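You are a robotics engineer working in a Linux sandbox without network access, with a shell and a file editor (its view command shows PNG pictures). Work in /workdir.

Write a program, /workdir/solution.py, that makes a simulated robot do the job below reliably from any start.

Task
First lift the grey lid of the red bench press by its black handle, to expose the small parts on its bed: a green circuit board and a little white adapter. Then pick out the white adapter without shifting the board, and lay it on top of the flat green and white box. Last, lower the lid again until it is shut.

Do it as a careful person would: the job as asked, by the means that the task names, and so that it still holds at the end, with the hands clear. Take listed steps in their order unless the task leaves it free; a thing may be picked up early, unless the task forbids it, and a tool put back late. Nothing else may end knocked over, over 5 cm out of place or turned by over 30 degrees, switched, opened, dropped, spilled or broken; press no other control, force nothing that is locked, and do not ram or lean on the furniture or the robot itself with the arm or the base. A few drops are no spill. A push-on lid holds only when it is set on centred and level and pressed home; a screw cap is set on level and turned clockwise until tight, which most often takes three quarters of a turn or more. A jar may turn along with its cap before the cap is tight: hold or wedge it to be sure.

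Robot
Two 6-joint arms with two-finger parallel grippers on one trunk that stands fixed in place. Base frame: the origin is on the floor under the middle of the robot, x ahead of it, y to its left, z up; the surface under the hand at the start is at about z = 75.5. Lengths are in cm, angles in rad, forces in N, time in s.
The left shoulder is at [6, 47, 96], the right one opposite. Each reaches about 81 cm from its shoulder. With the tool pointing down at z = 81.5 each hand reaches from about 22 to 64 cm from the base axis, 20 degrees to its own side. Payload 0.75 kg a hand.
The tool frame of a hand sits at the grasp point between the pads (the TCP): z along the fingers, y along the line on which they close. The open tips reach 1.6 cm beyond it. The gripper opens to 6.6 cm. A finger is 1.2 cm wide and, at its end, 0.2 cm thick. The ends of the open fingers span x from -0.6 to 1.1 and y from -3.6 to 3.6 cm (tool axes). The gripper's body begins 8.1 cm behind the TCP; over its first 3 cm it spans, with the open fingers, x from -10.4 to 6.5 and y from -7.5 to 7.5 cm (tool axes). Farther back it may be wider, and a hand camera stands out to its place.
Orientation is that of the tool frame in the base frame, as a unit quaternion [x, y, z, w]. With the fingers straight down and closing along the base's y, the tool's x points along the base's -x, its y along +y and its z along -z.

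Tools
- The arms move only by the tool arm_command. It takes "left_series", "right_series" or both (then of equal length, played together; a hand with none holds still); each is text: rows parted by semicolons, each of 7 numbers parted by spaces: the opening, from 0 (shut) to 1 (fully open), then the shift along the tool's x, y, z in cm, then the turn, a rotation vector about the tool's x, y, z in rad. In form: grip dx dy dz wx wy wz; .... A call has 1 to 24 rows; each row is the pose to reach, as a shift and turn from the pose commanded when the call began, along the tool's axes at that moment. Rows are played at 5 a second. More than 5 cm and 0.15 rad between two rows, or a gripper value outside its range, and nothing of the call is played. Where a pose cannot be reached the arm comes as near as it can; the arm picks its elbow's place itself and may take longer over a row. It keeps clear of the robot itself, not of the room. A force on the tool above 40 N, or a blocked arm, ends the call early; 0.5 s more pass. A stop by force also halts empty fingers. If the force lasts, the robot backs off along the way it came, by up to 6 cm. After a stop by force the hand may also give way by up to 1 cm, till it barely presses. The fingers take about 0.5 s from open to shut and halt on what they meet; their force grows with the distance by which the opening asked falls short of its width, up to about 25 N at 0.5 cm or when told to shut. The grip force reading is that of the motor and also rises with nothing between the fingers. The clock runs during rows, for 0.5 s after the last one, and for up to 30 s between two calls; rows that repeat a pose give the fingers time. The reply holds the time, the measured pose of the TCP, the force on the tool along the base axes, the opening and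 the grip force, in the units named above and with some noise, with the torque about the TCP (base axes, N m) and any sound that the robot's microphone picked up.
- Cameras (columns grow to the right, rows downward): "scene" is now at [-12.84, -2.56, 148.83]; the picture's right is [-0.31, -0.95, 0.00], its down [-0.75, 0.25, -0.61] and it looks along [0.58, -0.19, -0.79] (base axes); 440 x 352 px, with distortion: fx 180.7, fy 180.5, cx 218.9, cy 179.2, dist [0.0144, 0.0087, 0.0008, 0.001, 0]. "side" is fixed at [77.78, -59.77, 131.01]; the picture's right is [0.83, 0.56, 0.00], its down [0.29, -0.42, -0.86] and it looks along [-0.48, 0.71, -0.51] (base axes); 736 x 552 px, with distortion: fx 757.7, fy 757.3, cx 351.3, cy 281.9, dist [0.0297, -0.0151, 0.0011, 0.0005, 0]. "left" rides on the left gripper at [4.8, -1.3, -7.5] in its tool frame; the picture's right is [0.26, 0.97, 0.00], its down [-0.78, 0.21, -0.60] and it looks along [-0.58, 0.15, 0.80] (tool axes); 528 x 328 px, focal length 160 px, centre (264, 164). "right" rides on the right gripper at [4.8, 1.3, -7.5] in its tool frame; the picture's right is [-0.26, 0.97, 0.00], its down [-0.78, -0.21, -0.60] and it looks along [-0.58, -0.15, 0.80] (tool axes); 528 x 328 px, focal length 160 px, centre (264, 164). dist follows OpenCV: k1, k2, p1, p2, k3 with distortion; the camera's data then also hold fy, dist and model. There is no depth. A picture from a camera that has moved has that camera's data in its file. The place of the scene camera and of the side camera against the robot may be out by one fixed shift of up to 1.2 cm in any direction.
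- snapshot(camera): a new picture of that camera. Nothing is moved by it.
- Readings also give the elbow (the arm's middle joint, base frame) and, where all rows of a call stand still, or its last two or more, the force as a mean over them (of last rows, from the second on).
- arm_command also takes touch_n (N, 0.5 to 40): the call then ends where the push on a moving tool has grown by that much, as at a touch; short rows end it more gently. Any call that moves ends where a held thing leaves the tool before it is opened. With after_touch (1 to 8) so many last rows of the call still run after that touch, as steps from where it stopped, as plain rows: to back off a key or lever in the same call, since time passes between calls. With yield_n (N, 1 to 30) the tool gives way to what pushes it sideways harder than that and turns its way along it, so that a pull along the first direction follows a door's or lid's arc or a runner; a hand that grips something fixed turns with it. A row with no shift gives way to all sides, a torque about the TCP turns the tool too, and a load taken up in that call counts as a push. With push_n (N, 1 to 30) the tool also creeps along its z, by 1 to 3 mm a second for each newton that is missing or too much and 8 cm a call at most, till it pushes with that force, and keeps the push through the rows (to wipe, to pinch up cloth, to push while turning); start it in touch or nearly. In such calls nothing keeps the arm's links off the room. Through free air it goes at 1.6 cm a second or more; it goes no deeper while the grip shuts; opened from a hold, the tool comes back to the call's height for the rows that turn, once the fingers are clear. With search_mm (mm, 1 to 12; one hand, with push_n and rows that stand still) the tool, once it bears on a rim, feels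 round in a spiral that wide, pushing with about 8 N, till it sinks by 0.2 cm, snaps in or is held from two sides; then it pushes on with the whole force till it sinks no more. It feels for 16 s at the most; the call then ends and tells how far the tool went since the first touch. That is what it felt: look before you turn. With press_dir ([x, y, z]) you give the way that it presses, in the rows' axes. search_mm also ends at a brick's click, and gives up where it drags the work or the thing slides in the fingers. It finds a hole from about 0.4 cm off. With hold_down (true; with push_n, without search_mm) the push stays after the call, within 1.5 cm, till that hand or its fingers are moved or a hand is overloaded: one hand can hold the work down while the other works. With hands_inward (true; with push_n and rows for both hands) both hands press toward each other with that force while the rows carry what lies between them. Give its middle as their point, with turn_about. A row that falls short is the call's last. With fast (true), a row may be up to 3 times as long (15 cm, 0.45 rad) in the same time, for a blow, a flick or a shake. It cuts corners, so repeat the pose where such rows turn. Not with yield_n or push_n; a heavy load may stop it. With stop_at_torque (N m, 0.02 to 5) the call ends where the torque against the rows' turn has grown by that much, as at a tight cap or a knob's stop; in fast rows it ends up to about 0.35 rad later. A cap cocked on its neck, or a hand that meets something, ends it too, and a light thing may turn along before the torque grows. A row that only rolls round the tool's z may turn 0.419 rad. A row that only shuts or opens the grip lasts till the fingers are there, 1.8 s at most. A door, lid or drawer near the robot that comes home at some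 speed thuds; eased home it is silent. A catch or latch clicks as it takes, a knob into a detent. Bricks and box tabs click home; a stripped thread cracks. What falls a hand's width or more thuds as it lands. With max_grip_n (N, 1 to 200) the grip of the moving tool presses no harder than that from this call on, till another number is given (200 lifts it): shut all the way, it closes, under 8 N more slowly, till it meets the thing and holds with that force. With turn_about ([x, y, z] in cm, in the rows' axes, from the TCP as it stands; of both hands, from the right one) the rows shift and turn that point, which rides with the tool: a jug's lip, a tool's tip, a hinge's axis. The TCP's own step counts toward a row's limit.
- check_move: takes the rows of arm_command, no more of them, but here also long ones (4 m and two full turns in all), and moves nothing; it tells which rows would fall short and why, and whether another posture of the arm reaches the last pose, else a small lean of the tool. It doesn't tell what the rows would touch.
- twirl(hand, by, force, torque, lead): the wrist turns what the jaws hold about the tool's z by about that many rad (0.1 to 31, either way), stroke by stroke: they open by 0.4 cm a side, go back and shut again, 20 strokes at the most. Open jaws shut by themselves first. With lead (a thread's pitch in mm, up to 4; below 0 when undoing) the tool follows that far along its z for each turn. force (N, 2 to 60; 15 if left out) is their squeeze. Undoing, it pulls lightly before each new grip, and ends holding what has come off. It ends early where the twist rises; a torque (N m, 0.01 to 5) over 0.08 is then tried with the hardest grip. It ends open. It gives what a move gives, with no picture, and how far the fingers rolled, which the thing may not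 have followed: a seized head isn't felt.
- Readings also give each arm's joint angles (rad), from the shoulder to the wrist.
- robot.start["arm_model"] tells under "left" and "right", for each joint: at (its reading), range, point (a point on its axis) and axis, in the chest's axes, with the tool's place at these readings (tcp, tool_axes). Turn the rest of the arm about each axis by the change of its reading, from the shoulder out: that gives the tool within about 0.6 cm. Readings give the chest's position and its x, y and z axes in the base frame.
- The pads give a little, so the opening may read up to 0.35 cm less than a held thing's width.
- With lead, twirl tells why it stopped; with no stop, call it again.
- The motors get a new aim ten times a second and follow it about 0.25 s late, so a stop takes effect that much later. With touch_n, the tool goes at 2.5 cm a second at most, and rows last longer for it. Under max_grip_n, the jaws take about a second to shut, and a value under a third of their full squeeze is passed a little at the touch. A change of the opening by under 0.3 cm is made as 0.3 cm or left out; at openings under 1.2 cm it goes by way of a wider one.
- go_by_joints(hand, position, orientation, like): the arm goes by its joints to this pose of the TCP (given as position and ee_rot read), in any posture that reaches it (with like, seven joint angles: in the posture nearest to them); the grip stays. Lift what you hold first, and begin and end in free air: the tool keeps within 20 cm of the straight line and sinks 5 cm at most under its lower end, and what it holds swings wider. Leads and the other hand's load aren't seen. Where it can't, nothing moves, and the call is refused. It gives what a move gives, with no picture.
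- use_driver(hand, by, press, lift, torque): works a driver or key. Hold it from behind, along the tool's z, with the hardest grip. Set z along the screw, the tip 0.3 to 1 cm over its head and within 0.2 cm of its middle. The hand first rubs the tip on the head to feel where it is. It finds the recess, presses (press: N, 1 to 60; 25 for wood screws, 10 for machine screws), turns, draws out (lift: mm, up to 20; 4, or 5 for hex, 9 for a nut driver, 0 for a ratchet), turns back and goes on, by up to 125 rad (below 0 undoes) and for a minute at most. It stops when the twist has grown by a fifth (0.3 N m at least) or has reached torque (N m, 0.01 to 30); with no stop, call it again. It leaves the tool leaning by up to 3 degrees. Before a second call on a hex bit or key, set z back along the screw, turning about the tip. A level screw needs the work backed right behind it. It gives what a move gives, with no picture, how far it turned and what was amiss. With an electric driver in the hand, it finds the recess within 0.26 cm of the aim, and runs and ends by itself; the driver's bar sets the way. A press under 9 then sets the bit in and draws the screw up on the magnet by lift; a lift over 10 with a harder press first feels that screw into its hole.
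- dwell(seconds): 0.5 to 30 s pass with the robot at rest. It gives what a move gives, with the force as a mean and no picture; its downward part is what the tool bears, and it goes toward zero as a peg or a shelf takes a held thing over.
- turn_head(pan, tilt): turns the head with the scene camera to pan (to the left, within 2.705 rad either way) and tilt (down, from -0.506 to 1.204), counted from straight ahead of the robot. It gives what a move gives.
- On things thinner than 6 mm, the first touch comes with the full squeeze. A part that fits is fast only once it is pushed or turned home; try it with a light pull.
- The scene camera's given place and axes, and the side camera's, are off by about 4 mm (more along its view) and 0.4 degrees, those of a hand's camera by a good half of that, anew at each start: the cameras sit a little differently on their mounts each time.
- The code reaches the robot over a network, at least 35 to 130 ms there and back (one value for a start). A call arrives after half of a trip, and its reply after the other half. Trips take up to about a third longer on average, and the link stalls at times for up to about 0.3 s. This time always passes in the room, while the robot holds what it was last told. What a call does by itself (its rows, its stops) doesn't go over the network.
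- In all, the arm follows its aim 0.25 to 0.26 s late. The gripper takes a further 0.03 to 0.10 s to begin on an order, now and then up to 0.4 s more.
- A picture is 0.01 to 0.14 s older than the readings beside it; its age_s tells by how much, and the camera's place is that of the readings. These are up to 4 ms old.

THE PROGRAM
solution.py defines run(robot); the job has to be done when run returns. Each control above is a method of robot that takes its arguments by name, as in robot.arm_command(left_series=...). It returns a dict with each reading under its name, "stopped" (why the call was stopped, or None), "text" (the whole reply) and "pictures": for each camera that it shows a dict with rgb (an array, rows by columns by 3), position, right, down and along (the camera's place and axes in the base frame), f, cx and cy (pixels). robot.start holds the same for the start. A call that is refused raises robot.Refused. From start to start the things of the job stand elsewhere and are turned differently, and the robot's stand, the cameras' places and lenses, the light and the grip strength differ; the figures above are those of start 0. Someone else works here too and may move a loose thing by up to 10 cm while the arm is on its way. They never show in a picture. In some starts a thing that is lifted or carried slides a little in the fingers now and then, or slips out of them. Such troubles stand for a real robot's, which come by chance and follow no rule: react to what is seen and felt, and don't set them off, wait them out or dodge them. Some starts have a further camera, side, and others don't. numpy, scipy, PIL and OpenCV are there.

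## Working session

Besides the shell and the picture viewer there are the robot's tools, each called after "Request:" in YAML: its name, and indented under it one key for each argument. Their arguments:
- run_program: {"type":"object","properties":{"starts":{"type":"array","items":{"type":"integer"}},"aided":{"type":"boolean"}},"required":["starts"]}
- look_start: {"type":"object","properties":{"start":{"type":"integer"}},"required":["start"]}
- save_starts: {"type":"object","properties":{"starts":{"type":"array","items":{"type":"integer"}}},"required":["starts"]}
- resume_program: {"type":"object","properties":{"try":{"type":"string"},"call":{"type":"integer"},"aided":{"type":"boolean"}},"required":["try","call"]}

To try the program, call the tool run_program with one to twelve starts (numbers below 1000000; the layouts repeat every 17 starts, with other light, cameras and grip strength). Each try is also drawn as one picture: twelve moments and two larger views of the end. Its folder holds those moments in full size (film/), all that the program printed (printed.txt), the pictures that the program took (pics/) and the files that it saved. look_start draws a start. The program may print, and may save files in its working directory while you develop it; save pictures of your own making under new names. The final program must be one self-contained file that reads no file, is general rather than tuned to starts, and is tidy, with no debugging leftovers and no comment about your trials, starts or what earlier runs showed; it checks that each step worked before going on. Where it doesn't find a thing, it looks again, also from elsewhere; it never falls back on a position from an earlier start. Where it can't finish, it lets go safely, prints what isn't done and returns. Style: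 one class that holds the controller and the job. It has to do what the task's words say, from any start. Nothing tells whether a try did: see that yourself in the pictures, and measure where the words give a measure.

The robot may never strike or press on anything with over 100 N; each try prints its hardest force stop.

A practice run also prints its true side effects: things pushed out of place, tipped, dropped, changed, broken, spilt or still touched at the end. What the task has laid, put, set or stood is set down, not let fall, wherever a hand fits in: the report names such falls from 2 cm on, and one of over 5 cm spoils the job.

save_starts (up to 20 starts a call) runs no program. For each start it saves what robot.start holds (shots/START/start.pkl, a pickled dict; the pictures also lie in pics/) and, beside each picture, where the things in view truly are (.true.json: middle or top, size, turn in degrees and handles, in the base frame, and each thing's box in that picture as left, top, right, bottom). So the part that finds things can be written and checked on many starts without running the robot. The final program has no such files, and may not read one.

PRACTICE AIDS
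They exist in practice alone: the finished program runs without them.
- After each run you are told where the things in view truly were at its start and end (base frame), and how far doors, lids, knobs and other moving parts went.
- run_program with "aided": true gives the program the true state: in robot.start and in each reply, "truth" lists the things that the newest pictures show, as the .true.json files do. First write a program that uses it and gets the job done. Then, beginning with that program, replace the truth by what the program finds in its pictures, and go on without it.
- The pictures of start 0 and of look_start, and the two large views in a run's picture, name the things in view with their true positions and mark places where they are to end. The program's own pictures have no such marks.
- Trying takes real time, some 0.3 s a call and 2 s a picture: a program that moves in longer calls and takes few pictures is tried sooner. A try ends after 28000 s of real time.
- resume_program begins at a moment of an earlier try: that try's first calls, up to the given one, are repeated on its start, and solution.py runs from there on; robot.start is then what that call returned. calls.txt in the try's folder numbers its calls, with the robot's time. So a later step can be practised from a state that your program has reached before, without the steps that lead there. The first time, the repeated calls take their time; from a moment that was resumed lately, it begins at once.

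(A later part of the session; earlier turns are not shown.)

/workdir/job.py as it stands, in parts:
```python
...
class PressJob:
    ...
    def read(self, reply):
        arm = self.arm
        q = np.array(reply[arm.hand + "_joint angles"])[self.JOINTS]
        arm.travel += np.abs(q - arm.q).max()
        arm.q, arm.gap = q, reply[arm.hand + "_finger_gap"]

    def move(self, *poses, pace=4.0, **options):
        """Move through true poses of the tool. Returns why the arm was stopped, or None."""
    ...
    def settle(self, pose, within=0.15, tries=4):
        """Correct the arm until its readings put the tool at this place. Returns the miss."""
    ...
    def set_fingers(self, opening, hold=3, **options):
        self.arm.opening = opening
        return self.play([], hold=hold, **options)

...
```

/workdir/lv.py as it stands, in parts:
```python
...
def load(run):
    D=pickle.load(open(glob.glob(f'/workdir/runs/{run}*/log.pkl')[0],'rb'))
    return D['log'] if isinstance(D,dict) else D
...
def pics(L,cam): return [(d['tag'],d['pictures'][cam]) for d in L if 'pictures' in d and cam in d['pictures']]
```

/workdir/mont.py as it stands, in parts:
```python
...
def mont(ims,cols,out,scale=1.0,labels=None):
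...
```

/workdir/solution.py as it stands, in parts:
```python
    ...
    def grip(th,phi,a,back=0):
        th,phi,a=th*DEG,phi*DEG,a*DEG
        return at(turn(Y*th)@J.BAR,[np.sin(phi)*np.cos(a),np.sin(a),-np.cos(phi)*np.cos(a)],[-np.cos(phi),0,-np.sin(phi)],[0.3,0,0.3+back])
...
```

```bash
cd /workdir; cat job.py
```

```text
"""Open the bench press, lay the white adapter on the green and white box, and shut the press.

Lengths are in cm and angles in rad. A pose is a pair (position, axes as columns). The press frame has
its origin in the middle of the hinge, x towards the back of the press, y along the hinge and z up.

The arm's readings are off by several degrees, so the press serves as a gauge: its edges are fitted in
the hand camera's pictures, and these fits teach the program where the hand truly is.
"""
from types import SimpleNamespace

import cv2
import numpy as np
from scipy.spatial.transform import Rotation

X, Y, Z = np.eye(3)
DEG = np.pi / 180


def unit(v):
    return v / np.linalg.norm(v, axis=-1, keepdims=True)


def turn(vector):
    return cv2.Rodrigues(np.asarray(vector, float))[0]


def turn_of(matrix):
    return Rotation.from_matrix(matrix).as_rotvec()


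def chain(a, b):
    return a[0] + a[1] @ b[0], a[1] @ b[1]


def inverse(a):
    return -a[0] @ a[1], a[1].T


def shifted(pose, by):
    return pose[0] + by[:3], turn(by[3:6]) @ pose[1]


def offset(pose, origin):
    return np.r_[pose[0] - origin[0], turn_of(pose[1] @ origin[1].T)]


class Unfinished(Exception):
    """The job cannot go on."""


class PressJob:
    # The press, as boxes (low corner, high corner, material) and the middle line of its bow handle.
    WOOD, RED, DARK, GREY, BLACK = range(5)
    COLOURS = np.array([(150, 120, 85), (135, 55, 50), (45, 45, 48), (150, 150, 152), (25, 25, 25)], float)
    DESK_Z, BED_Z = -3.7, -1.7
    BASE_PARTS = [((-10.17, -10, -3.7), (0.78, 10, -2.13), RED),
                  ((-9.54, -9, -2.13), (-0.85, 9, -1.7), DARK),
                  ((-0.75, 8.97, -2.13), (0.75, 9.87, 0.52), RED),
                  ((-0.75, -9.87, -2.13), (0.75, -8.97, 0.52), RED),
                  ((-11.57, -9.48, -3.7), (-10.17, -4.55, -2.11), DARK)]
    LID_PARTS = [((-2.28, -8.71, -0.6), (0.46, 8.71, 0.38), GREY),
                 ((-9.47, -4.71, -0.6), (-2.28, 4.71, 0.38), GREY),
                 ((-9.47, 6.33, -0.6), (-2.28, 8.71, 0.38), GREY),
                 ((-9.47, -8.71, -0.6), (-2.28, -6.33, 0.38), GREY)]
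    BAR, BAR_RADIUS = np.array([-8.2, 0, 3.67]), 0.47
    BOW = np.array([(-8.2, s * y, z) for s in (1, -1)
                    for y, z in [(4.01, 0.38), (4.01, 2.54), (3.86, 3.1), (3.45, 3.52), (2.88, 3.67)][::s]])
    SHUT = -0.012

    # The fingers in the tool frame, y counted outwards from the pad: a hull, and the outlines of the tips.
    FINGER = np.array([(0.9, 0, 1.7), (-0.5, 0, 1.7), (0.9, 0.4, 1.7), (-2.2, 0, -6.2), (2.9, 0.3, -5),
                       (2.9, 2.6, -5), (1.5, 1.6, -2.5), (2.7, 2.6, -6.6), (-2.2, 2.6, -6.2), (2.7, 0.3, -6.6)])
    TIP_OUTLINES = np.array([[(1.3, 0.7, -0.4), (0.8, 0.1, 1.66), (-0.13, 0, 1.46), (-1.08, 0, -3)],
                             [(1.34, 0.7, -0.4), (0.85, 0, 1.65), (-0.19, 0, 1.64), (-0.56, 0, -3)]])
    TIP = np.array([0.3, 0, 1.55])
    FULL_GAP = 6.6

    JOINTS = [0, 1, 3, 4, 5, 6]
    SHOULDER, ELBOW, WRIST = 1, 2, 4
    JOINT_PLAY = np.array([0.002, 0.008, 0.007, 0.004, 0.004, 0.005])

    def __init__(self, robot):
        self.robot = robot
        self.random = np.random.default_rng(0)
        self.arms = {hand: self.make_arm(hand) for hand in ("left", "right")}
        self.arm = self.arms["right"]
        self.press = None
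        self.lid = self.SHUT

    # ---------------------------------------------------------------- kinematics

    def make_arm(self, hand):
        start = self.robot.start
        model = start["arm_model"][hand]
        chest = np.array(start["chest position"]), np.array(start["chest axes"]).T
        tool = np.array(model["tcp"]), Rotation.from_matrix(np.array(model["tool_axes"]).T).as_matrix()
        read = np.array(start[hand + "_position"]), Rotation.from_quat(start[hand + "_ee_rot"]).as_matrix()
        mount = chain(inverse(read), self.camera_pose(start["pictures"][hand]))
        rest = np.array(model["at"])[self.JOINTS]
        return SimpleNamespace(
            hand=hand, side=1 if hand == "right" else -1, rest=rest, tool=chain(chest, tool),
            limits=np.array(model["range"])[self.JOINTS].T,
            points=np.array(model["point"])[self.JOINTS] @ chest[1].T + chest[0],
            axes=unit(np.array(model["axis"])[self.JOINTS]) @ chest[1].T,
            q=rest.copy(), aim=rest.copy(), command=rest.copy(), peak=rest.copy(), heading=np.zeros(6),
            trim=np.zeros(6), sag=0.03, travel=0.0, mount=mount, eye=mount, fixes=[],
            opening=self.FULL_GAP, gap=start[hand + "_finger_gap"])

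    def forward(self, q):
        """The tool's pose as it would be read at these joint angles, and its Jacobian."""
        arm, link = self.arm, (np.zeros(3), np.eye(3))
        points, axes = np.empty((6, 3)), np.empty((6, 3))
        for i, (point, axis, angle) in enumerate(zip(arm.points, arm.axes, q - arm.rest)):
            points[i], axes[i] = link[0] + link[1] @ point, link[1] @ axis
            spin = turn(axis * angle)
            link = chain(link, (point - spin @ point, spin))
        pose = chain(link, arm.tool)
        return pose, np.hstack([np.cross(axes, pose[0] - points), axes]).T

    def solve(self, pose, q):
        """Joint angles near q at which the tool is read at this pose, or None."""
        weights = np.array([1, 1, 1, 20, 20, 20])
        for _ in range(40):
            reached, jacobian = self.forward(q)
            miss, jacobian = offset(pose, reached) * weights, jacobian * weights[:, None]
            if np.linalg.norm(miss) < 0.005:
                return q
            step = np.linalg.solve(jacobian.T @ jacobian + 0.1 * np.eye(6), jacobian.T @ miss)
            q = np.clip(q + step * min(1, 0.4 / np.abs(step).max()), *self.arm.limits)
        return None

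    def joints_for(self, pose, q=None):
        """Joint angles that truly bring the tool to this pose, or None."""
        q = self.arm.q if q is None else q
        for _ in range(2):
            error = self.reading_error(q)[0]
            q = self.solve(shifted(pose, -error), q)
            if q is None:
                return None
        return q

    def true_pose(self, q=None):
        q = self.arm.q if q is None else q
        return shifted(self.forward(q)[0], self.reading_error(q)[0])

    # ---------------------------------------------------------------- how far the readings are off

    def error_sources(self, q):
        """How each lasting source of error (joint zeros, tool, place of the press) moves the tool."""
        (position, axes), jacobian = self.forward(q)
        middle = position if self.press is None else self.press[0]
        place = np.zeros((6, 4))
        place[:3, :3] = 1.5 * np.eye(3)
        place[:, 3] = 0.05 * np.r_[np.cross(Z, position - middle), Z]
        tool = np.kron(np.diag([0.3, 0.01]), axes)
        return SimpleNamespace(q=q, travel=self.arm.travel, jacobian=jacobian,
                               lasting=np.hstack([jacobian * [0.01, 0.01, 0.015, 0.05, 0.05, 0.07], tool, place]))

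    @staticmethod
    def error_covariance(a, b):
        nearness = np.exp(-0.5 * np.sum((a.q - b.q) ** 2) / 0.5 ** 2)
        freshness = np.exp(-abs(a.travel - b.travel) / 0.5)
        slack = np.array([0.001, 0.002, 0.002, 0.006, 0.006, 0.004])
        return (a.lasting @ b.lasting.T + nearness * np.diag([0.15] * 3 + [0.006] * 3) ** 2
                + freshness * (a.jacobian * slack) @ (b.jacobian * slack).T)

    def reading_error(self, q):
        """Mean and covariance of the true tool pose's offset from the read one (Gaussian process)."""
        arm, here = self.arm, self.error_sources(q)
        covariance = self.error_covariance(here, here)
        if not arm.fixes:
            return np.zeros(6), covariance
        link = np.hstack([self.error_covariance(here, fix) for fix in arm.fixes])
        gain = link @ arm.precision
        return gain @ np.concatenate([fix.error for fix in arm.fixes]), covariance - gain @ link.T

    def add_fix(self, view, tool, covariance):
        arm, fix = self.arm, self.error_sources(view.q)
        fix.error = offset(tool, self.forward(view.q)[0])
        fix.noise = covariance + np.diag([0.04] * 3 + [0.003] * 3) ** 2
        arm.fixes.append(fix)
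        arm.precision = np.linalg.inv(np.block([[self.error_covariance(a, b) + (a is b) * a.noise
                                                 for b in arm.fixes] for a in arm.fixes]))

    # ---------------------------------------------------------------- moving

    def lag(self, q, heading):
        """How far each joint comes to rest from its command, after moving in this direction."""
        lag = -heading * self.JOINT_PLAY
        if heading[self.SHOULDER] < 0:
            lag[self.SHOULDER] = self.arm.sag * self.lever(q)
        return lag

    def lever(self, q):
        return np.linalg.norm((self.forward(q)[0][0] - self.arm.points[self.SHOULDER])[:2]) / 60

    def lead(self, aim):
        """The joint command that takes up the joints' friction on the way to this aim."""
        arm = self.arm
        moved = aim - arm.peak
        going = (moved * arm.heading > 0) | (np.abs(moved) > 0.003)
        arm.heading = np.where(going, np.sign(moved), arm.heading)
        arm.peak = np.where(going, aim, arm.peak)
        arm.aim = aim
        return aim - self.lag(aim, arm.heading)

    def between(self, start, end, pace):
        """Even steps in joint space, none of which moves the tool by much more than pace."""
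        for count in range(1, 400):
            steps = [start + (end - start) * k / count for k in range(count + 1)]
            poses = [self.forward(q)[0] for q in steps]
            moves = np.array([offset(a, b) for a, b in zip(poses, poses[1:])]).reshape(-1, 2, 3)
            if (np.linalg.norm(moves, axis=2).max(axis=0) <= (pace, min(0.14, pace / 15))).all():
                return steps[1:]
        raise Unfinished("the arm has no smooth way to its next pose")

    def play(self, aims, pace=4.0, hold=0, **options):
        """Send the arm through these joint angles. Returns why it was stopped, or None."""
        arm, rows = self.arm, []
        last = arm.command
        for goal in aims:
            for aim in self.between(arm.aim, goal, pace):
                command = self.lead(aim)
                rows += self.between(last, command, 4.8)
                last = command
        rows += [last] * hold
        for first in range(0, len(rows), 24):
            origin, text = inverse(self.forward(arm.command)[0]), []
            for q in rows[first:first + 24]:
                position, axes = chain(origin, self.forward(q)[0])
                text.append(" ".join(f"{n:.5f}" for n in (arm.opening / self.FULL_GAP, *position, *turn_of(axes))))
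                arm.command = q
            reply = self.robot.arm_command(**{arm.hand + "_series": ";".join(text)}, **options)
            self.read(reply)
            if reply["stopped"]:
                arm.aim, arm.peak, arm.command = arm.q.copy(), arm.q.copy(), arm.q.copy()
                arm.heading, arm.trim = np.zeros(6), np.zeros(6)
                return reply["stopped"]
        return None

    def read(self, reply):
        arm = self.arm
        q = np.array(reply[arm.hand + "_joint angles"])[self.JOINTS]
        arm.travel += np.abs(q - arm.q).max()
        arm.q, arm.gap = q, reply[arm.hand + "_finger_gap"]

    def move(self, *poses, pace=4.0, **options):
        """Move through true poses of the tool. Returns why the arm was stopped, or None."""
        arm, aims = self.arm, []
        q = arm.q
        for pose in poses:
            q = self.joints_for(pose, q)
            if q is None:
                raise Unfinished("a pose is out of the arm's reach")
            aims.append(q)
        arm.trim = arm.trim * np.exp(-np.abs(q - arm.q).max() / 0.3)
        return self.play([aim + arm.trim for aim in aims], pace, **options)

    def travel(self, *poses, pace=4.0):
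        """Move through free air, and learn from it how much the shoulder sags when it lifts."""
        arm, before = self.arm, self.arm.q
        stopped = self.move(*poses, pace=pace)
        if not stopped and arm.heading[self.SHOULDER] < 0 and arm.q[self.SHOULDER] < before[self.SHOULDER] - 0.015:
            arm.sag = np.clip((arm.q - arm.command)[self.SHOULDER] / self.lever(arm.q), 0.01, 0.08)
        return stopped

    def settle(self, pose, within=0.15, tries=4):
        """Correct the arm until its readings put the tool at this place. Returns the miss."""
        arm = self.arm
        for attempt in range(tries + 1):
            miss = offset(pose, self.true_pose())
            if np.linalg.norm(miss[:3]) < within or attempt == tries:
                return np.linalg.norm(miss[:3])
            weights = np.array([1, 1, 1, 4, 4, 4])
            jacobian = self.forward(arm.q)[1] * weights[:, None]
            damping = np.full(6, 10.0)
            for _ in range(2):
                step = np.linalg.solve(jacobian.T @ jacobian + np.diag(damping), jacobian.T @ (miss * weights))
                if step[self.SHOULDER] * arm.heading[self.SHOULDER] < 0 and abs(step[self.SHOULDER]) < 0.01:
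                    damping[self.SHOULDER] = 1e7
            arm.trim = arm.trim + step
            self.play([arm.aim + step], pace=2.0)

    def set_fingers(self, opening, hold=3, **options):
        self.arm.opening = opening
        return self.play([], hold=hold, **options)

    # ---------------------------------------------------------------- cameras

    @staticmethod
    def camera_pose(picture):
        axes = np.column_stack([picture["right"], picture["down"], picture["along"]])
        return np.array(picture["position"], float), Rotation.from_matrix(axes).as_matrix()

    def make_view(self, picture):
        image = picture["rgb"].astype(np.float32)
        return SimpleNamespace(image=image, pose=self.camera_pose(picture), hidden=np.zeros(image.shape[:2], bool),
                               focus=np.array([picture["f"], picture.get("fy", picture["f"])]),
                               centre=np.array([picture["cx"], picture["cy"]]) - 0.5, dist=picture.get("dist"))

    def scene_view(self):
        return self.make_view(self.robot.snapshot(camera="scene")["pictures"]["scene"])

    def hand_view(self):
        """A picture of the hand's camera, with its true pose as far as known and the fingers masked."""
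        arm = self.arm
        view = self.make_view(self.robot.snapshot(camera=arm.hand)["pictures"][arm.hand])
        q = self.solve(chain(view.pose, inverse(arm.mount)), arm.q)
        view.q = arm.q = arm.q if q is None else q
        view.pose = chain(self.true_pose(), arm.eye)
        hidden = view.hidden.astype(np.uint8)
        for side in (1, -1):
            corners = self.project(view, (self.FINGER + Y * arm.gap / 2) * (1, side, 1), arm.eye)
            cv2.fillConvexPoly(hidden, cv2.convexHull(np.clip(corners, -3000, 3000).astype(np.int32)), 1)
        hidden[-28:] = 1
        view.hidden = cv2.dilate(hidden, np.ones((5, 5), np.uint8)) > 0
        return view

    @staticmethod
    def project(view, points, camera=None):
        position, axes = view.pose if camera is None else camera
        local = (points - position) @ axes
        xy = local[..., :2] / np.maximum(local[..., 2:], 0.05)
        if view.dist is not None:
            k1, k2, p1, p2, k3 = view.dist
            xy = np.clip(xy, -3, 3)
            r = (xy ** 2).sum(-1, keepdims=True)
            xy = xy * (1 + r * (k1 + r * (k2 + r * k3)) + 2 * (xy @ (p2, p1))[..., None]) + r * (p2, p1)
        return xy * view.focus + view.centre

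    @staticmethod
    def sample(image, pixels, smooth=cv2.INTER_LINEAR):
        pixels = np.clip(pixels, -9, 9999).astype(np.float32)
        return cv2.remap(image, pixels[..., 0], pixels[..., 1], smooth)

    def in_sight(self, view, pixels, margin=3):
        height, width = view.hidden.shape
        inside = ((pixels > margin) & (pixels < (width - 1 - margin, height - 1 - margin))).all(-1)
        inside[inside] = ~view.hidden[pixels[inside][:, 1].astype(int), pixels[inside][:, 0].astype(int)]
        return inside

    # ---------------------------------------------------------------- fitting edges

    def edge_normals(self, view, points, tangents, camera):
        pixels = self.project(view, points, camera)
        along = unit(self.project(view, points + 0.02 * tangents, camera) - pixels + 1e-12)
        return pixels, along[:, ::-1] * (-1, 1)

    def find_edges(self, view, edges, reach):
        """For each expected edge point: how far along its normal the picture has that edge, and a weight."""
        steps = np.arange(-reach - 1, reach + 1.01, 0.5)
        profile = 0
        for aside in (-1, 0, 1):
            pixels = edges.pixels + aside * edges.normals[:, ::-1] * (-1, 1)
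            colours = self.sample(view.image, pixels[:, None] + steps[:, None] * edges.normals[:, None], cv2.INTER_CUBIC)
            profile = profile + (colours * edges.contrast[:, None]).sum(2) / 3
        slope = profile[:, 2:] - profile[:, :-2]
        before, here, after = slope[:, :-2], slope[:, 1:-1], slope[:, 2:]
        score = ((here >= before) & (here > after)) * np.sqrt(here.clip(0)) * np.exp(-0.5 * (steps[2:-2] / reach) ** 2)
        best = np.arange(len(score)), score.argmax(1)
        weights = (score[best] > 0) * np.clip((here[best] - 3) / 15, 0, 1)
        fraction = 0.25 * (before - after)[best] / np.minimum(before - 2 * here + after, -1e-6)[best]
        return np.where(weights > 0, steps[2:-2][best[1]] + fraction, 0), weights

    def fit_edges(self, view, expect, guess, prior, reaches):
        """Robust fit of model parameters with a zero-mean prior.

        expect(x) gives the edges to be seen; their pixels_at(x) tells where they go with the parameters.
        """
        x, stiffness = np.array(guess, float), np.linalg.inv(prior)
        for reach in reaches:
            edges = expect(x)
            if len(edges.pixels) < 12:
                return None
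            misses, weights = self.find_edges(view, edges, reach)
            jacobian = np.column_stack([((edges.pixels_at(x + 1e-4 * e) - edges.pixels) * edges.normals).sum(1) / 1e-4
                                        for e in np.eye(len(x))])
            step = np.zeros(len(x))
            for i in range(8):
                trust = weights / (1 + ((misses - jacobian @ step) / max(reach * 0.7 ** i, 0.6)) ** 2) ** 2 / 2
                information = jacobian.T @ (jacobian * trust[:, None])
                step = np.linalg.solve(information + stiffness, jacobian.T @ (trust * misses) - stiffness @ x)
            x = x + step
        matched = (np.abs(misses - jacobian @ step) < 0.8) & (weights > 0.2)
        return SimpleNamespace(x=x, information=information, quality=matched.mean(), matched=matched, edges=edges)

    def calibrate_eye(self, view):
        """Find how the camera sits on the hand from the outlines of the open fingertips."""
        arm, points, tangents = self.arm, [], []
        for side, outline in zip((-arm.side, arm.side), self.TIP_OUTLINES):
            corners = (outline + Y * arm.gap / 2) * (1, side, 1)
            for a, b, count in zip(corners, corners[1:], (14, 6, 14)):
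                points += list(np.linspace(0.85 * a + 0.15 * b, 0.15 * a + 0.85 * b, count))
                tangents += [unit(b - a) * side] * count
        points, tangents = np.array(points), np.array(tangents)

        def expect(x):
            pixels, normals = self.edge_normals(view, points, tangents, shifted(arm.mount, x))
            return SimpleNamespace(pixels=pixels, normals=normals, contrast=unit(np.ones_like(points)),
                                   pixels_at=lambda y: self.project(view, points, shifted(arm.mount, y)))

        fit = self.fit_edges(view, expect, np.zeros(6), np.diag([0.25] * 3 + [0.004] * 3) ** 2, (9, 6, 4, 2, 2))
        if fit.quality > 0.6:
            arm.eye = shifted(arm.mount, fit.x)
        return fit.quality > 0.6

    # ---------------------------------------------------------------- seeing the press

    def cast(self, origin, rays, lid):
        """Distance to the press and its rough colour along rays given in its frame."""
        distance = np.full(len(rays), np.inf)
        material, upward = np.full(len(rays), self.WOOD), np.ones(len(rays))
        swing = turn(Y * lid)
        for parts, axes in ((self.BASE_PARTS, np.eye(3)), (self.LID_PARTS, swing)):
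            start, local = origin @ axes, rays @ axes + 1e-12
            for low, high, kind in parts:
                to_low, to_high = (low - start) / local, (high - start) / local
                entries = np.minimum(to_low, to_high)
                entry, face = entries.max(1), entries.argmax(1)
                hit = (entry < np.maximum(to_low, to_high).min(1)) & (entry > 0) & (entry < distance)
                distance[hit], material[hit] = entry[hit], kind
                upward[hit] = -axes[2, face[hit]] * np.sign(local[hit, face[hit]])
        bow = self.BOW @ swing.T - origin
        for a, b in zip(bow, bow[1:]):
            along = unit(b - a)
            cosine = rays @ along
            run = np.clip((cosine * (rays @ a) - along @ a) / (1 + 1e-9 - cosine ** 2), 0, np.linalg.norm(b - a))
            nearest = a + run[:, None] * along
            depth = (nearest * rays).sum(1)
            hit = ((nearest ** 2).sum(1) - depth ** 2 < self.BAR_RADIUS ** 2) & (depth > 0) & (depth - 0.5 < distance)
            distance[hit], material[hit], upward[hit] = depth[hit] - self.BAR_RADIUS, self.BLACK, 1
        return distance, self.COLOURS[material] * (0.55 + 0.45 * upward[:, None])

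    @staticmethod
    def box_edges(low, high):
        corners = [np.where(bits, high, low) for bits in np.ndindex(2, 2, 2)]
        return [(corners[i], corners[i | bit]) for bit in (1, 2, 4) for i in range(8) if not i & bit]

    @staticmethod
    def dots(lines, spacing):
        """Points along lines, their directions and the numbers of their lines."""
        starts, ends = np.array(lines).transpose(1, 0, 2)
        counts = np.maximum((np.linalg.norm(ends - starts, axis=1) / spacing).astype(int), 1)
        line = np.repeat(np.arange(len(lines)), counts)
        share = np.concatenate([(np.arange(n) + 0.5) / n for n in counts])[:, None]
        return starts[line] + share * (ends - starts)[line], unit(ends - starts)[line], line

    def press_edges(self, view, camera, lid):
        """The press's edge points that stand out for a camera whose pose is given in the press frame."""
        swing = turn(Y * lid)
        fixed = [line for low, high, _ in self.BASE_PARTS for line in self.box_edges(low, high)]
        swinging = [line for low, high, _ in self.LID_PARTS for line in self.box_edges(low, high)]
        for a, b in zip(self.BOW, self.BOW[1:]):
            across = unit(np.cross(b - a, camera[0] @ swing - a)) * self.BAR_RADIUS
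            swinging += [(a + across, b + across), (a - across, b - across)]
        points, tangents, line = self.dots(fixed + [(swing @ a, swing @ b) for a, b in swinging], 0.3)
        keep = self.in_sight(view, self.project(view, points, camera))
        points, tangents, on_lid = points[keep], tangents[keep], line[keep] >= len(fixed)
        pixels, normals = self.edge_normals(view, points, tangents, camera)
        sight = points - camera[0]
        aside = unit(np.cross(sight, tangents) + 1e-12)
        aside /= ((self.project(view, points + 0.02 * aside, camera) - pixels) * normals).sum(1, keepdims=True) / 0.02
        rays = unit(np.vstack([sight + pixel * aside for pixel in (-2.2, -0.15, 0.15, 2.2)]))
        distance, colours = self.cast(camera[0], rays, lid)
        distance, colours = distance.reshape(4, -1), colours.reshape(4, -1, 3)
        steps = np.linalg.norm(np.diff(colours, axis=0), axis=2)
        keep = ((distance[1:3].min(0) > np.linalg.norm(sight, axis=1) - 0.7)
                & (steps[1] > 30) & (steps[0] < 10) & (steps[2] < 10))
        return SimpleNamespace(points=points[keep], on_lid=on_lid[keep], pixels=pixels[keep], normals=normals[keep],
                               contrast=unit((colours[2] - colours[1])[keep]))

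    def see_press(self, view, lid_spread=0.003):
        """Fit the hand's true pose and the lid's angle to a hand view, and learn from it. Returns the fit."""
        arm = self.arm
        tool, to_press = self.true_pose(view.q), inverse(self.press)
        prior = np.diag([0.05] * 3 + [0.003] * 3 + [lid_spread]) ** 2
        prior[:6, :6] += 2 * self.reading_error(view.q)[1]

        def camera(x):
            return chain(to_press, chain(shifted(tool, x), arm.eye))

        def expect(x):
            edges = self.press_edges(view, camera(x), self.lid + x[6])
            edges.pixels_at = lambda y: self.project(
                view, np.where(edges.on_lid[:, None], edges.points @ turn(Y * (x[6] - y[6])), edges.points), camera(y))
            return edges

        fits = [self.fit_edges(view, expect, guess, prior, (6, 4, 3, 2, 2))
                for guess in self.promising_guesses(view, expect, prior)]
        fits = [fit for fit in fits if fit and fit.matched.sum() > 50]
        if not fits:
            return None
        fit = max(fits, key=lambda f: f.quality - 0.003 * f.x @ np.linalg.solve(prior, f.x))
        self.last_fit = fit
        if fit.quality < 0.55:
            return None
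        covariance = np.linalg.inv(fit.information + np.diag(1 / np.array([3] * 3 + [0.2] * 3 + [lid_spread]) ** 2))
        self.add_fix(view, shifted(tool, fit.x), covariance[:6, :6])
        self.lid += fit.x[6]
        view.pose = chain(shifted(tool, fit.x), arm.eye)
        return fit

    def promising_guesses(self, view, expect, prior, count=4):
        """Draw parameters from the prior and keep those that lay the edges on the picture's gradients."""
        edges, guesses = expect(np.zeros(len(prior))), [np.zeros(len(prior))]
        if len(edges.pixels) < 12:
            return guesses
        root, some = np.linalg.cholesky(prior), slice(None, None, 1 + len(edges.pixels) // 200)
        spread = np.median(np.sqrt(sum((edges.pixels_at(column) - edges.pixels) ** 2 for column in root.T).sum(1)))
        if spread < 3:
            return guesses
        smooth = cv2.GaussianBlur(view.image, (0, 0), 2.0)
        slopes = [cv2.Sobel(smooth, -1, dx, 1 - dx) / 8 for dx in (1, 0)]
        scale = ~view.hidden[..., None] / (np.sqrt((slopes[0] ** 2 + slopes[1] ** 2).sum(2, keepdims=True)) + 4)
        slopes = [(slope * scale).astype(np.float32) for slope in slopes]

        def scores(draws):
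            pixels = np.array([edges.pixels_at(x)[some] for x in draws])
            across = sum(self.sample(slope, pixels) * edges.normals[some, i, None] for i, slope in enumerate(slopes))
            return (across * edges.contrast[some]).sum(2).mean(1)

        draws = self.random.normal(size=(int(min(spread * 120, 3000)), len(prior))) @ root.T
        draws = draws[np.argsort(-scores(draws))[:20]]
        for width in (0.3, 0.15, 0.08):
            tries = draws[:, None] + self.random.normal(size=(len(draws), 40, len(prior))) @ root.T * width
            tries[:, 0] = draws
            marks = scores(tries.reshape(-1, len(prior))).reshape(len(draws), -1)
            draws = tries[np.arange(len(draws)), marks.argmax(1)][np.argsort(-marks.max(1))][:max(len(draws) // 2, count)]
        return guesses + list(draws)

    def press_candidates(self, view, desk):
        """Poses of a shut press on the desk that match a scene view's colours, the best first."""
        features = np.dstack([view.image.mean(2), 2.5 * (view.image[..., 0] - view.image[..., 1]),
                              2.5 * (view.image[..., 1] - view.image[..., 2])])
        features = cv2.GaussianBlur(features, (0, 0), 0.5)
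        grid = np.stack(np.meshgrid(np.arange(-11.5, 4, 0.8), np.arange(-10, 10.1, 0.8), [0.0]), -1).reshape(-1, 3)
        found = []

        def match(middle, yaw, shifts):
            axes = turn(Z * yaw)
            origin = (view.pose[0] - middle) @ axes
            rays = unit(grid - origin)
            distance, colours = self.cast(origin, rays, self.SHUT)
            distance = np.minimum(distance, (self.DESK_Z - origin[2]) / rays[:, 2])
            model = np.column_stack([colours.mean(1), -2.5 * np.diff(colours, axis=1)])
            points = (origin + rays * distance[:, None]) @ axes.T + middle
            seen = self.sample(features, self.project(view, points + shifts[:, None]))
            model, seen = model - model.mean(0), seen - seen.mean(1, keepdims=True)
            score = (seen * model).sum((1, 2)) / np.sqrt((model ** 2).sum() * ((seen ** 2).sum((1, 2)) + 1e4))
            return score.max(), middle + shifts[score.argmax()], yaw

        def square(half, step):
            line = np.arange(-half, half + 0.01, step)
            return np.stack(np.meshgrid(line, line, [0.0]), -1).reshape(-1, 3)

        for x in (42, 56, 70):
            for y in range(-42, 43, 14):
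                found.append(max((match(np.array([x, y, desk - self.DESK_Z]), yaw, square(7, 1))
                                  for yaw in np.arange(-48, 49, 12) * DEG), key=lambda m: m[0]))
        found = [max((match(middle, yaw + twist, square(1.2, 0.3)) for twist in np.arange(-8, 9, 2) * DEG),
                     key=lambda m: m[0]) for _, middle, yaw in sorted(found, key=lambda m: -m[0])[:4]]
        return sorted(found, key=lambda m: -m[0])
```

```bash
cd /workdir; cat solution.py; cat dev.py; cat lv.py; cat mont.py
```

```text
import sys
sys.path.insert(0,'/workdir')
from job import *
from dev import Proxy
np.set_printoptions(precision=2,suppress=True,linewidth=150)
def frame(z,y):
    z=unit(np.array(z,float));y=unit(y-z*(z@y));return np.column_stack([np.cross(y,z),y,z])
def run(robot):
    R=Proxy(robot);J=PressJob(R);R.job=J
    try: work(R,J)
    finally: R.save()
def work(R,J):
    J.arm=J.arms['left'];J.travel((np.array([30,32,106.]),frame(-Z,Y)))
    J.arm=J.arms['right']
    c=J.press_candidates(J.make_view(R.start['pictures']['scene']),75.5)[0];J.press=c[1],turn(Z*c[2])
    def look(tag,spread=0.003):
        R.tag_=tag;v=J.hand_view();b=J.true_pose();f=J.see_press(v,spread);d=offset(J.true_pose(),b)
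        print(tag,'ok' if f else 'FAIL',round(J.last_fit.quality,2),len(J.last_fit.matched),d[:3],d[3:]/DEG,'lid %.1f'%(J.lid/DEG),R.truth['press lid']['now'],'gap',J.arm.gap);return v
    def at(target,z,y,off):
        A=frame(z,np.array(y,float));return chain(J.press,(np.array(target)-A@off,A))
    J.travel(at([-5,0,0],[0.3,0.15,-1],[0,1,0],[2.3,0,17]));print(J.calibrate_eye(J.hand_view()));look('first')
    def grip(th,phi,a,back=0):
        th,phi,a=th*DEG,phi*DEG,a*DEG
        return at(turn(Y*th)@J.BAR,[np.sin(phi)*np.cos(a),np.sin(a),-np.cos(phi)*np.cos(a)],[-np.cos(phi),0,-np.sin(phi)],[0.3,0,0.3+back])
    ph=lambda th:20-th*0.15
    J.arm.opening=3.2
    J.travel(grip(0,20,20,9));look('pre9')
    J.travel(grip(0,20,20,3.5));print(J.settle(grip(0,20,20,3.5)));look('pre3')
    J.move(grip(0,20,20),pace=1.5);print(J.settle(grip(0,20,20)));look('at')
    J.set_fingers(0,max_grip_n=15);look('shut')
    last=0
    for th in (40,80,90,96,102,108):
        J.move(*[grip(t,ph(t),20) for t in np.linspace(last,th,int((th-last)/8)+2)[1:]],pace=1.5);last=th;J.lid=th*DEG
        print('  miss',offset(grip(th,ph(th),20),J.true_pose())[:3],R.log[-1]['right_wrist_force']);look('held %d'%th,0.08)
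        if th>=80:
            J.set_fingers(2.2);R.dwell(seconds=1.5);look('  free',0.08)
            if th<108: J.set_fingers(0)
    R.snapshot(camera='side')
    J.move(grip(108,ph(108),20,3),grip(108,ph(108),20,7),pace=1.5);look('out',0.08);print('sag',J.arm.sag)
    J.arm.opening=6.6
    for z,y,off,t in (([0.3,0.2,-1],[-0.5,1,0],[2.3,0,17],[-5,0,0]),([0.6,0,-1],[0,1,0],[2.3,0,16],[-4,0,0]),([1.2,0,-1],[0,1,0],[2.3,0,16],[-2,0,2]),([0.6,0,-1],[0,1,0],[0.3,0,10],[-5.6,4,-1.4]),([0.6,0,-1],[0,1,0],[0.3,0,5],[-5.6,4,-1.4])):
        J.travel(at(t,z,y,off));look('view',0.03)
    R.snapshot(camera='side');R.snapshot(camera='scene');print('sag',J.arm.sag)
import pickle,time,numpy as np
class Proxy:
    """records every call; dev only"""
    def __init__(s,robot): s.r=robot;s.start=robot.start;s.Refused=robot.Refused;s.log=[];s.job=None;s.truth={}; s.note(robot.start)
    def note(s,r):
        for t in r.get('truth') or []: s.truth[t['name']]=t
    def __getattr__(s,name):
        def call(**kw):
            r=getattr(s.r,name)(**kw);s.note(r)
            d={k:v for k,v in r.items() if k not in('pictures','truth')};d['call']=name;d['kw']=kw;d['tag']=getattr(s,'tag_','')if 'tag_' in s.__dict__ else ''
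            d['truth']={t['name']:t for t in r.get('truth') or [] if t['name'] in('press lid','battery box','white usb adapter','green circuit board','bonding press')}
            if r.get('pictures'): d['pictures']={c:dict(p) for c,p in r['pictures'].items()}
            J=s.job
            if J is not None:
                a=J.arm;d['job']=dict(hand=a.hand,aim=a.aim.copy(),command=a.command.copy(),q=a.q.copy(),gap=a.gap,press=J.press,lid=J.lid,eye=a.eye,fixes=list(a.fixes),precision=getattr(a,'precision',None),travel=a.travel,sag=a.sag)
            s.log.append(d);return r
        return call
    def save(s): pickle.dump(dict(start={k:v for k,v in s.start.items()},log=s.log),open('log.pkl','wb'))
from mont import *
import sys,glob
def load(run):
    D=pickle.load(open(glob.glob(f'/workdir/runs/{run}*/log.pkl')[0],'rb'))
    return D['log'] if isinstance(D,dict) else D
def loadstart(run): return pickle.load(open(glob.glob(f'/workdir/runs/{run}*/log.pkl')[0],'rb'))['start']
def pics(L,cam): return [(d['tag'],d['pictures'][cam]) for d in L if 'pictures' in d and cam in d['pictures']]
import cv2,numpy as np,pickle
def mont(ims,cols,out,scale=1.0,labels=None):
    ims=[cv2.resize(i,None,fx=scale,fy=scale,interpolation=cv2.INTER_AREA if scale<1 else cv2.INTER_CUBIC) for i in ims]
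    h=max(i.shape[0] for i in ims);w=max(i.shape[1] for i in ims)
    rows=(len(ims)+cols-1)//cols
    M=np.zeros((rows*h,cols*w,3),np.uint8)
    for k,i in enumerate(ims):
        r,c=divmod(k,cols);M[r*h:r*h+i.shape[0],c*w:c*w+i.shape[1]]=i
        cv2.putText(M,str(labels[k] if labels else k),(c*w+4,r*h+16),0,0.55,(255,255,0),2)
    cv2.imwrite(out,M[:,:,::-1])
def start(s): return pickle.load(open(f'/workdir/shots/{s}/start.pkl','rb'))
```

```bash
cd /workdir; ls runs/005*; cat runs/005*/printed.txt | head -60; python -c "
from lv import *
L=load('005');P=pics(L,'right');print([t for t,p in P])
mont([p['rgb'] for t,p in P[-9:]],3,'v/a.png',1.0,[t for t,p in P[-9:]])
"
```

```text
calls.txt
film
film.png
log.pkl
pics
printed.txt
solution.py
True
first ok 0.79 406 [ 0.51 -0.25 -0.17] [ 0.18  1.66 -0.26] lid -0.7 -0.7 gap 6.6
pre9 ok 0.82 408 [-0.09 -0.01  0.07] [-0.14  0.31  0.12] lid -0.7 -0.7 gap 3.2
0.09360638428761335
pre3 ok 0.84 335 [ 0.01 -0.08 -0.05] [-0.07  0.03  0.02] lid -0.6 -0.7 gap 3.2
0.08181639178862925
at ok 0.83 242 [ 0.    0.01 -0.04] [ 0.06  0.02 -0.03] lid -0.6 -0.7 gap 3.2
shut ok 0.8 208 [ 0.01 -0.01 -0.02] [ 0.02  0.08 -0.01] lid -0.6 -1.0 gap 0.96
  miss [ 0.8  -0.26  0.44] [-23.9, -12.0, 0.6]
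held 40 ok 0.73 181 [ 0.13 -0.04  0.07] [-0.07 -0.3  -0.16] lid 35.9 34.3 gap 0.96
  miss [ 0.54 -0.36  0.32] [-24.0, -11.9, -1.5]
held 80 ok 0.74 159 [ 0.04 -0.04 -0.  ] [ 0.04 -0.19 -0.14] lid 76.8 76.3 gap 0.73
  free FAIL 0.74 159 [0. 0. 0.] [0. 0. 0.] lid 76.8 70.8 gap 2.29
  miss [ 0.51 -0.37  0.36] [-27.3, -13.4, 0.0]
held 90 ok 0.6 166 [ 0.03 -0.02 -0.  ] [ 0.08 -0.08 -0.06] lid 87.1 85.9 gap 0.7
  free FAIL 0.6 166 [0. 0. 0.] [-0. -0. -0.] lid 87.1 82.4 gap 2.24
  miss [ 0.29 -0.06  0.4 ] [-27.5, -15.8, 0.1]
held 96 ok 0.55 169 [ 0.01 -0.01  0.  ] [ 0.02 -0.02 -0.06] lid 94.8 93.4 gap 0.7
  free ok 0.65 185 [ 0.01 -0.01 -0.  ] [ 0.01  0.01 -0.01] lid 93.4 91.9 gap 2.16
  miss [0.21 0.01 0.4 ] [-28.5, -15.0, -0.3]
held 102 FAIL 0.52 183 [0. 0. 0.] [0. 0. 0.] lid 102.0 99.8 gap 0.7
  free ok 0.63 190 [ 0.04 -0.01 -0.01] [-0.03 -0.09 -0.01] lid 98.2 96.6 gap 2.16
  miss [0.3  0.   0.17] [-32.7, -17.7, 1.1]
held 108 ok 0.59 164 [ 0.01  0.02 -0.02] [ 0.09 -0.04 -0.07] lid 106.3 104.7 gap 0.7
  free ok 0.55 167 [ 0.01 -0.01 -0.  ] [-0.01 -0.03 -0.01] lid 103.4 101.8 gap 2.16
out ok 0.67 320 [-0.05  0.05 -0.01] [ 0.24  0.05 -0.04] lid 110.7 110.0 gap 2.21
sag 0.031048759172343596
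view FAIL 0.48 532 [0. 0. 0.] [-0. -0. -0.] lid 110.7 110.0 gap 6.55
view ok 0.58 435 [-0.07  0.1   0.07] [-0.32 -0.01 -0.37] lid 110.8 110.0 gap 6.55
view ok 0.62 462 [-0.14 -0.04 -0.03] [-0.16  0.13 -0.08] lid 110.9 110.0 gap 6.55
view ok 0.58 679 [-0.04 -0.01  0.  ] [-0.13 -0.12 -0.03] lid 111.2 110.0 gap 6.55
view FAIL 0.54 523 [0. 0. 0.] [-0. -0. -0.] lid 111.2 110.0 gap 6.55
sag 0.03440820519505087
['', 'first', 'pre9', 'pre3', 'at', 'shut', 'held 40', 'held 80', '  free', 'held 90', '  free', 'held 96', '  free', 'held 102', '  free', 'held 108', '  free', 'out', 'view', 'view', 'view', 'view', 'view']
```

View /workdir/v/a.png

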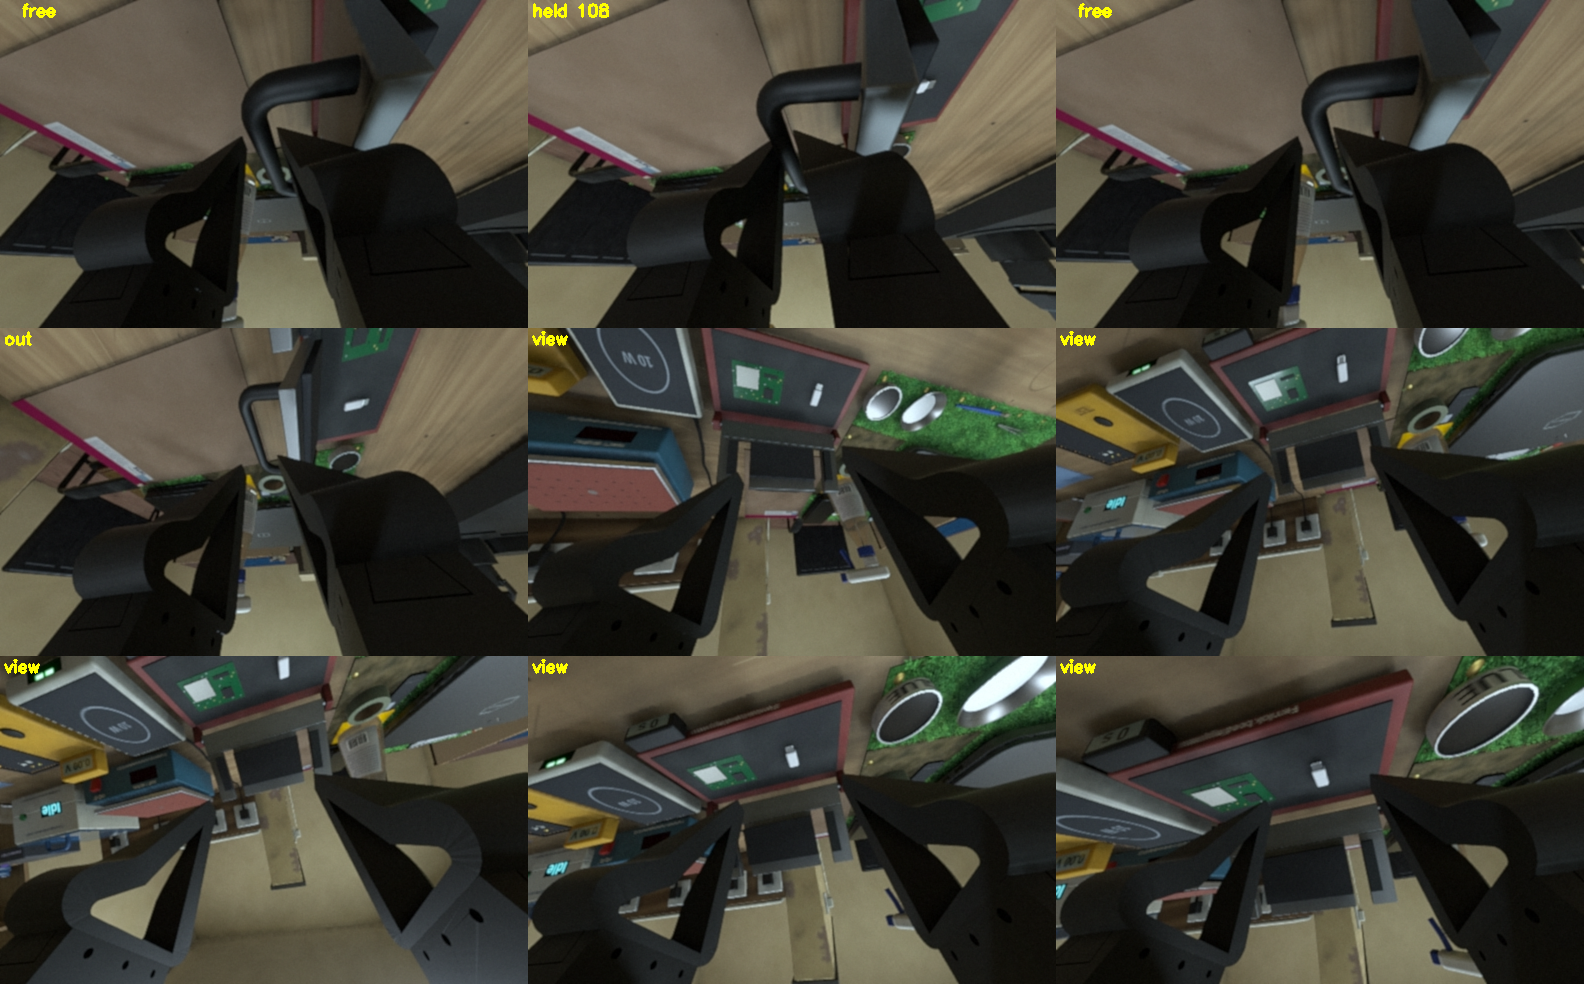

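```bash
cd /workdir; python - <<'E'
s=open('solution.py').read()
i=s.index("    last=0\n")
s=s[:i]+'''    last=0
    def truth(tag):
        R.tag_=tag;R.snapshot(camera='right');t=R.truth['press lid']['now'];print(tag,t,'heard',[d.get('heard') for d in R.log[-4:] if d.get('heard')]);return t
    for th in (104,98,93,88,83):
        J.move(*[grip(t,ph(t),20) for t in np.linspace(last,th,int(abs(th-last)/8)+2)[1:]],pace=1.5)
        t=truth('held %d'%th)
        J.set_fingers(1.6);R.dwell(seconds=1.5);truth(' 1.6')
        J.move(grip(t,ph(t),20),pace=1);J.settle(grip(t,ph(t),20));truth(' centred')
        J.set_fingers(3.0);R.dwell(seconds=2);t=truth(' 3.0')
        J.move(grip(t,ph(t),20,1),grip(t,ph(t),20,3),pace=0.5);truth(' out')
        R.dwell(seconds=10);t=truth(' later')
        last=t
        J.move(grip(t,ph(t),20,4),pace=3);J.settle(grip(t,ph(t),20,4));J.move(grip(t,ph(t),20),pace=1);J.settle(grip(t,ph(t),20));J.set_fingers(0);truth(' regrip')
'''
open('solution.py','w').write(s)
E
```

```text
(no output)
```

Request:
run_program:
  starts: [12]
  aided: true

```text
start 12: the program ran to its end; ended at 209 s after 149 calls; force stops 4, the hardest at 40 N; side effects: bond press lid is still touched; picture: runs/006_start12/film.png
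truly, at the start (base frame, cm): press lid middle [48.9, -13.5, 79.2], turned to -0.7 degrees (shut 0.0, open 110.0); battery box middle [26.6, -24.6, 76.4], turned -79.0 degrees; glue tin middle [47.5, 1.5, 76.9], turned -90.0 degrees; steel screw dish middle [47.7, 10.0, 76.8], turned 90.0 degrees; bonding press middle [48.3, -13.5, 77.7], turned -90.0 degrees; green circuit board middle [48.4, -17.5, 77.6], turned 90.0 degrees; blue glue brush middle [45.5, 23.2, 76.3], turned 92.0 degrees; tape roll middle [61.2, 4.5, 77.0], turned 90.0 degrees; spray head middle [70.1, 4.6, 88.4], turned 128.0 degrees; small black battery middle [61.7, 10.0, 76.2], turned 82.0 degrees; spray trigger middle [71.5, 2.8, 95.2], turned to -0.0 degrees (shut 0.0, open 22.0); glass cleaner bottle middle [69.0, 6.0, 85.6], turned 128.0 degrees; wireless charging pad middle [48.0, -30.0, 77.0], turned -90.0 degrees; steel tweezers middle [47.3, 36.0, 76.3], turned 86.0 degrees; tweezer arm middle [47.6, 34.9, 76.3], turned to -0.0 degrees (shut 0.0, open 4.0); battery tester middle [47.0, -45.0, 78.2], turned -90.0 degrees
truly, at the end (base frame, cm): press lid middle [48.9, -13.5, 79.2], turned to -1.1 degrees (shut 0.0, open 110.0); battery box middle [26.6, -24.6, 76.4], turned -79.0 degrees; bonding press middle [48.3, -13.5, 77.7], turned -90.0 degrees; green circuit board middle [48.5, -17.5, 77.6], turned 90.0 degrees; glue tin middle [47.5, 1.5, 76.9], turned -90.0 degrees; wireless charging pad middle [48.0, -30.0, 77.0], turned -90.0 degrees; steel screw dish middle [47.7, 10.0, 76.8], turned 90.0 degrees; tape roll middle [61.2, 4.5, 77.0], turned 90.0 degrees; small black battery middle [61.7, 10.0, 76.2], turned 82.0 degrees; glass cleaner bottle middle [69.0, 6.0,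 85.6], turned 128.0 degrees; flat brown carton middle [75.9, -9.9, 75.7], turned 90.0 degrees; battery tester middle [47.0, -45.0, 78.2], turned -90.0 degrees; spray trigger middle [71.5, 2.8, 95.2], turned to -0.0 degrees (shut 0.0, open 22.0); wireless charging pad cord middle [74.6, -27.4, 76.7]; spray head middle [70.1, 4.6, 88.4], turned 128.0 degrees; screen warming plate middle [65.0, -41.0, 79.8], turned -90.0 degrees
truly, parts that move: press lid turns from 0 (shut) to 110 (open) degrees: -0.7 at the start, -1.9 to 110 on the way, -1.1 at the end; spray trigger turns from 0 (shut) to 22 (open) degrees: -0 at the start, -0 to -0 on the way, -0 at the end; tweezer arm turns from 0 (shut) to 4 (open) degrees: -0 at the start, -0 to -0 on the way, -0 at the end; test button slides from 0 (shut) to 2 (open) mm: -0 at the start, -0 to -0 on the way, -0 at the end
True
first ok 0.8 407 [ 0.52 -0.26 -0.17] [ 0.22  1.69 -0.23] lid -0.7 -0.7 gap 6.6
pre9 ok 0.85 406 [-0.1   0.    0.05] [-0.2   0.28  0.07] lid -0.7 -0.7 gap 3.2
0.07443387315193982
pre3 ok 0.84 329 [-0.01 -0.04 -0.03] [-0.06  0.07  0.06] lid -0.6 -0.7 gap 3.2
0.03450167610682065
at ok 0.83 236 [-0.   -0.01 -0.07] [ 0.06 -0.01 -0.03] lid -0.6 -0.7 gap 3.2
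shut ok 0.79 199 [ 0.01 -0.01 -0.02] [ 0.04  0.06 -0.01] lid -0.6 -0.9 gap 0.78
held 104 102.1 heard []
 1.6 101.3 heard []
 centred 103.9 heard []
 3.0 98.4 heard []
 out 101.9 heard []
 later 102.7 heard []
 regrip 109.4 heard []
held 98 102.9 heard []
 1.6 105.8 heard []
 centred 109.3 heard []
 3.0 106.0 heard []
 out 99.8 heard []
 later 99.9 heard []
 regrip 110.0 heard []
held 93 103.7 heard []
 1.6 101.8 heard []
 centred 93.9 heard []
 3.0 87.1 heard []
 out 74.6 heard []
 later 75.2 heard []
 regrip -0.7 heard []
held 88 -0.7 heard []
 1.6 -0.7 heard []
 centred -1.5 heard []
 3.0 -1.2 heard []
 out -0.7 heard []
 later -0.7 heard []
 regrip -1.0 heard []
held 83 78.5 heard []
 1.6 76.1 heard []
 centred 77.5 heard []
 3.0 73.2 heard []
 out -0.7 heard ['thud']
 later -0.7 heard ['thud']
 regrip -1.1 heard []
```

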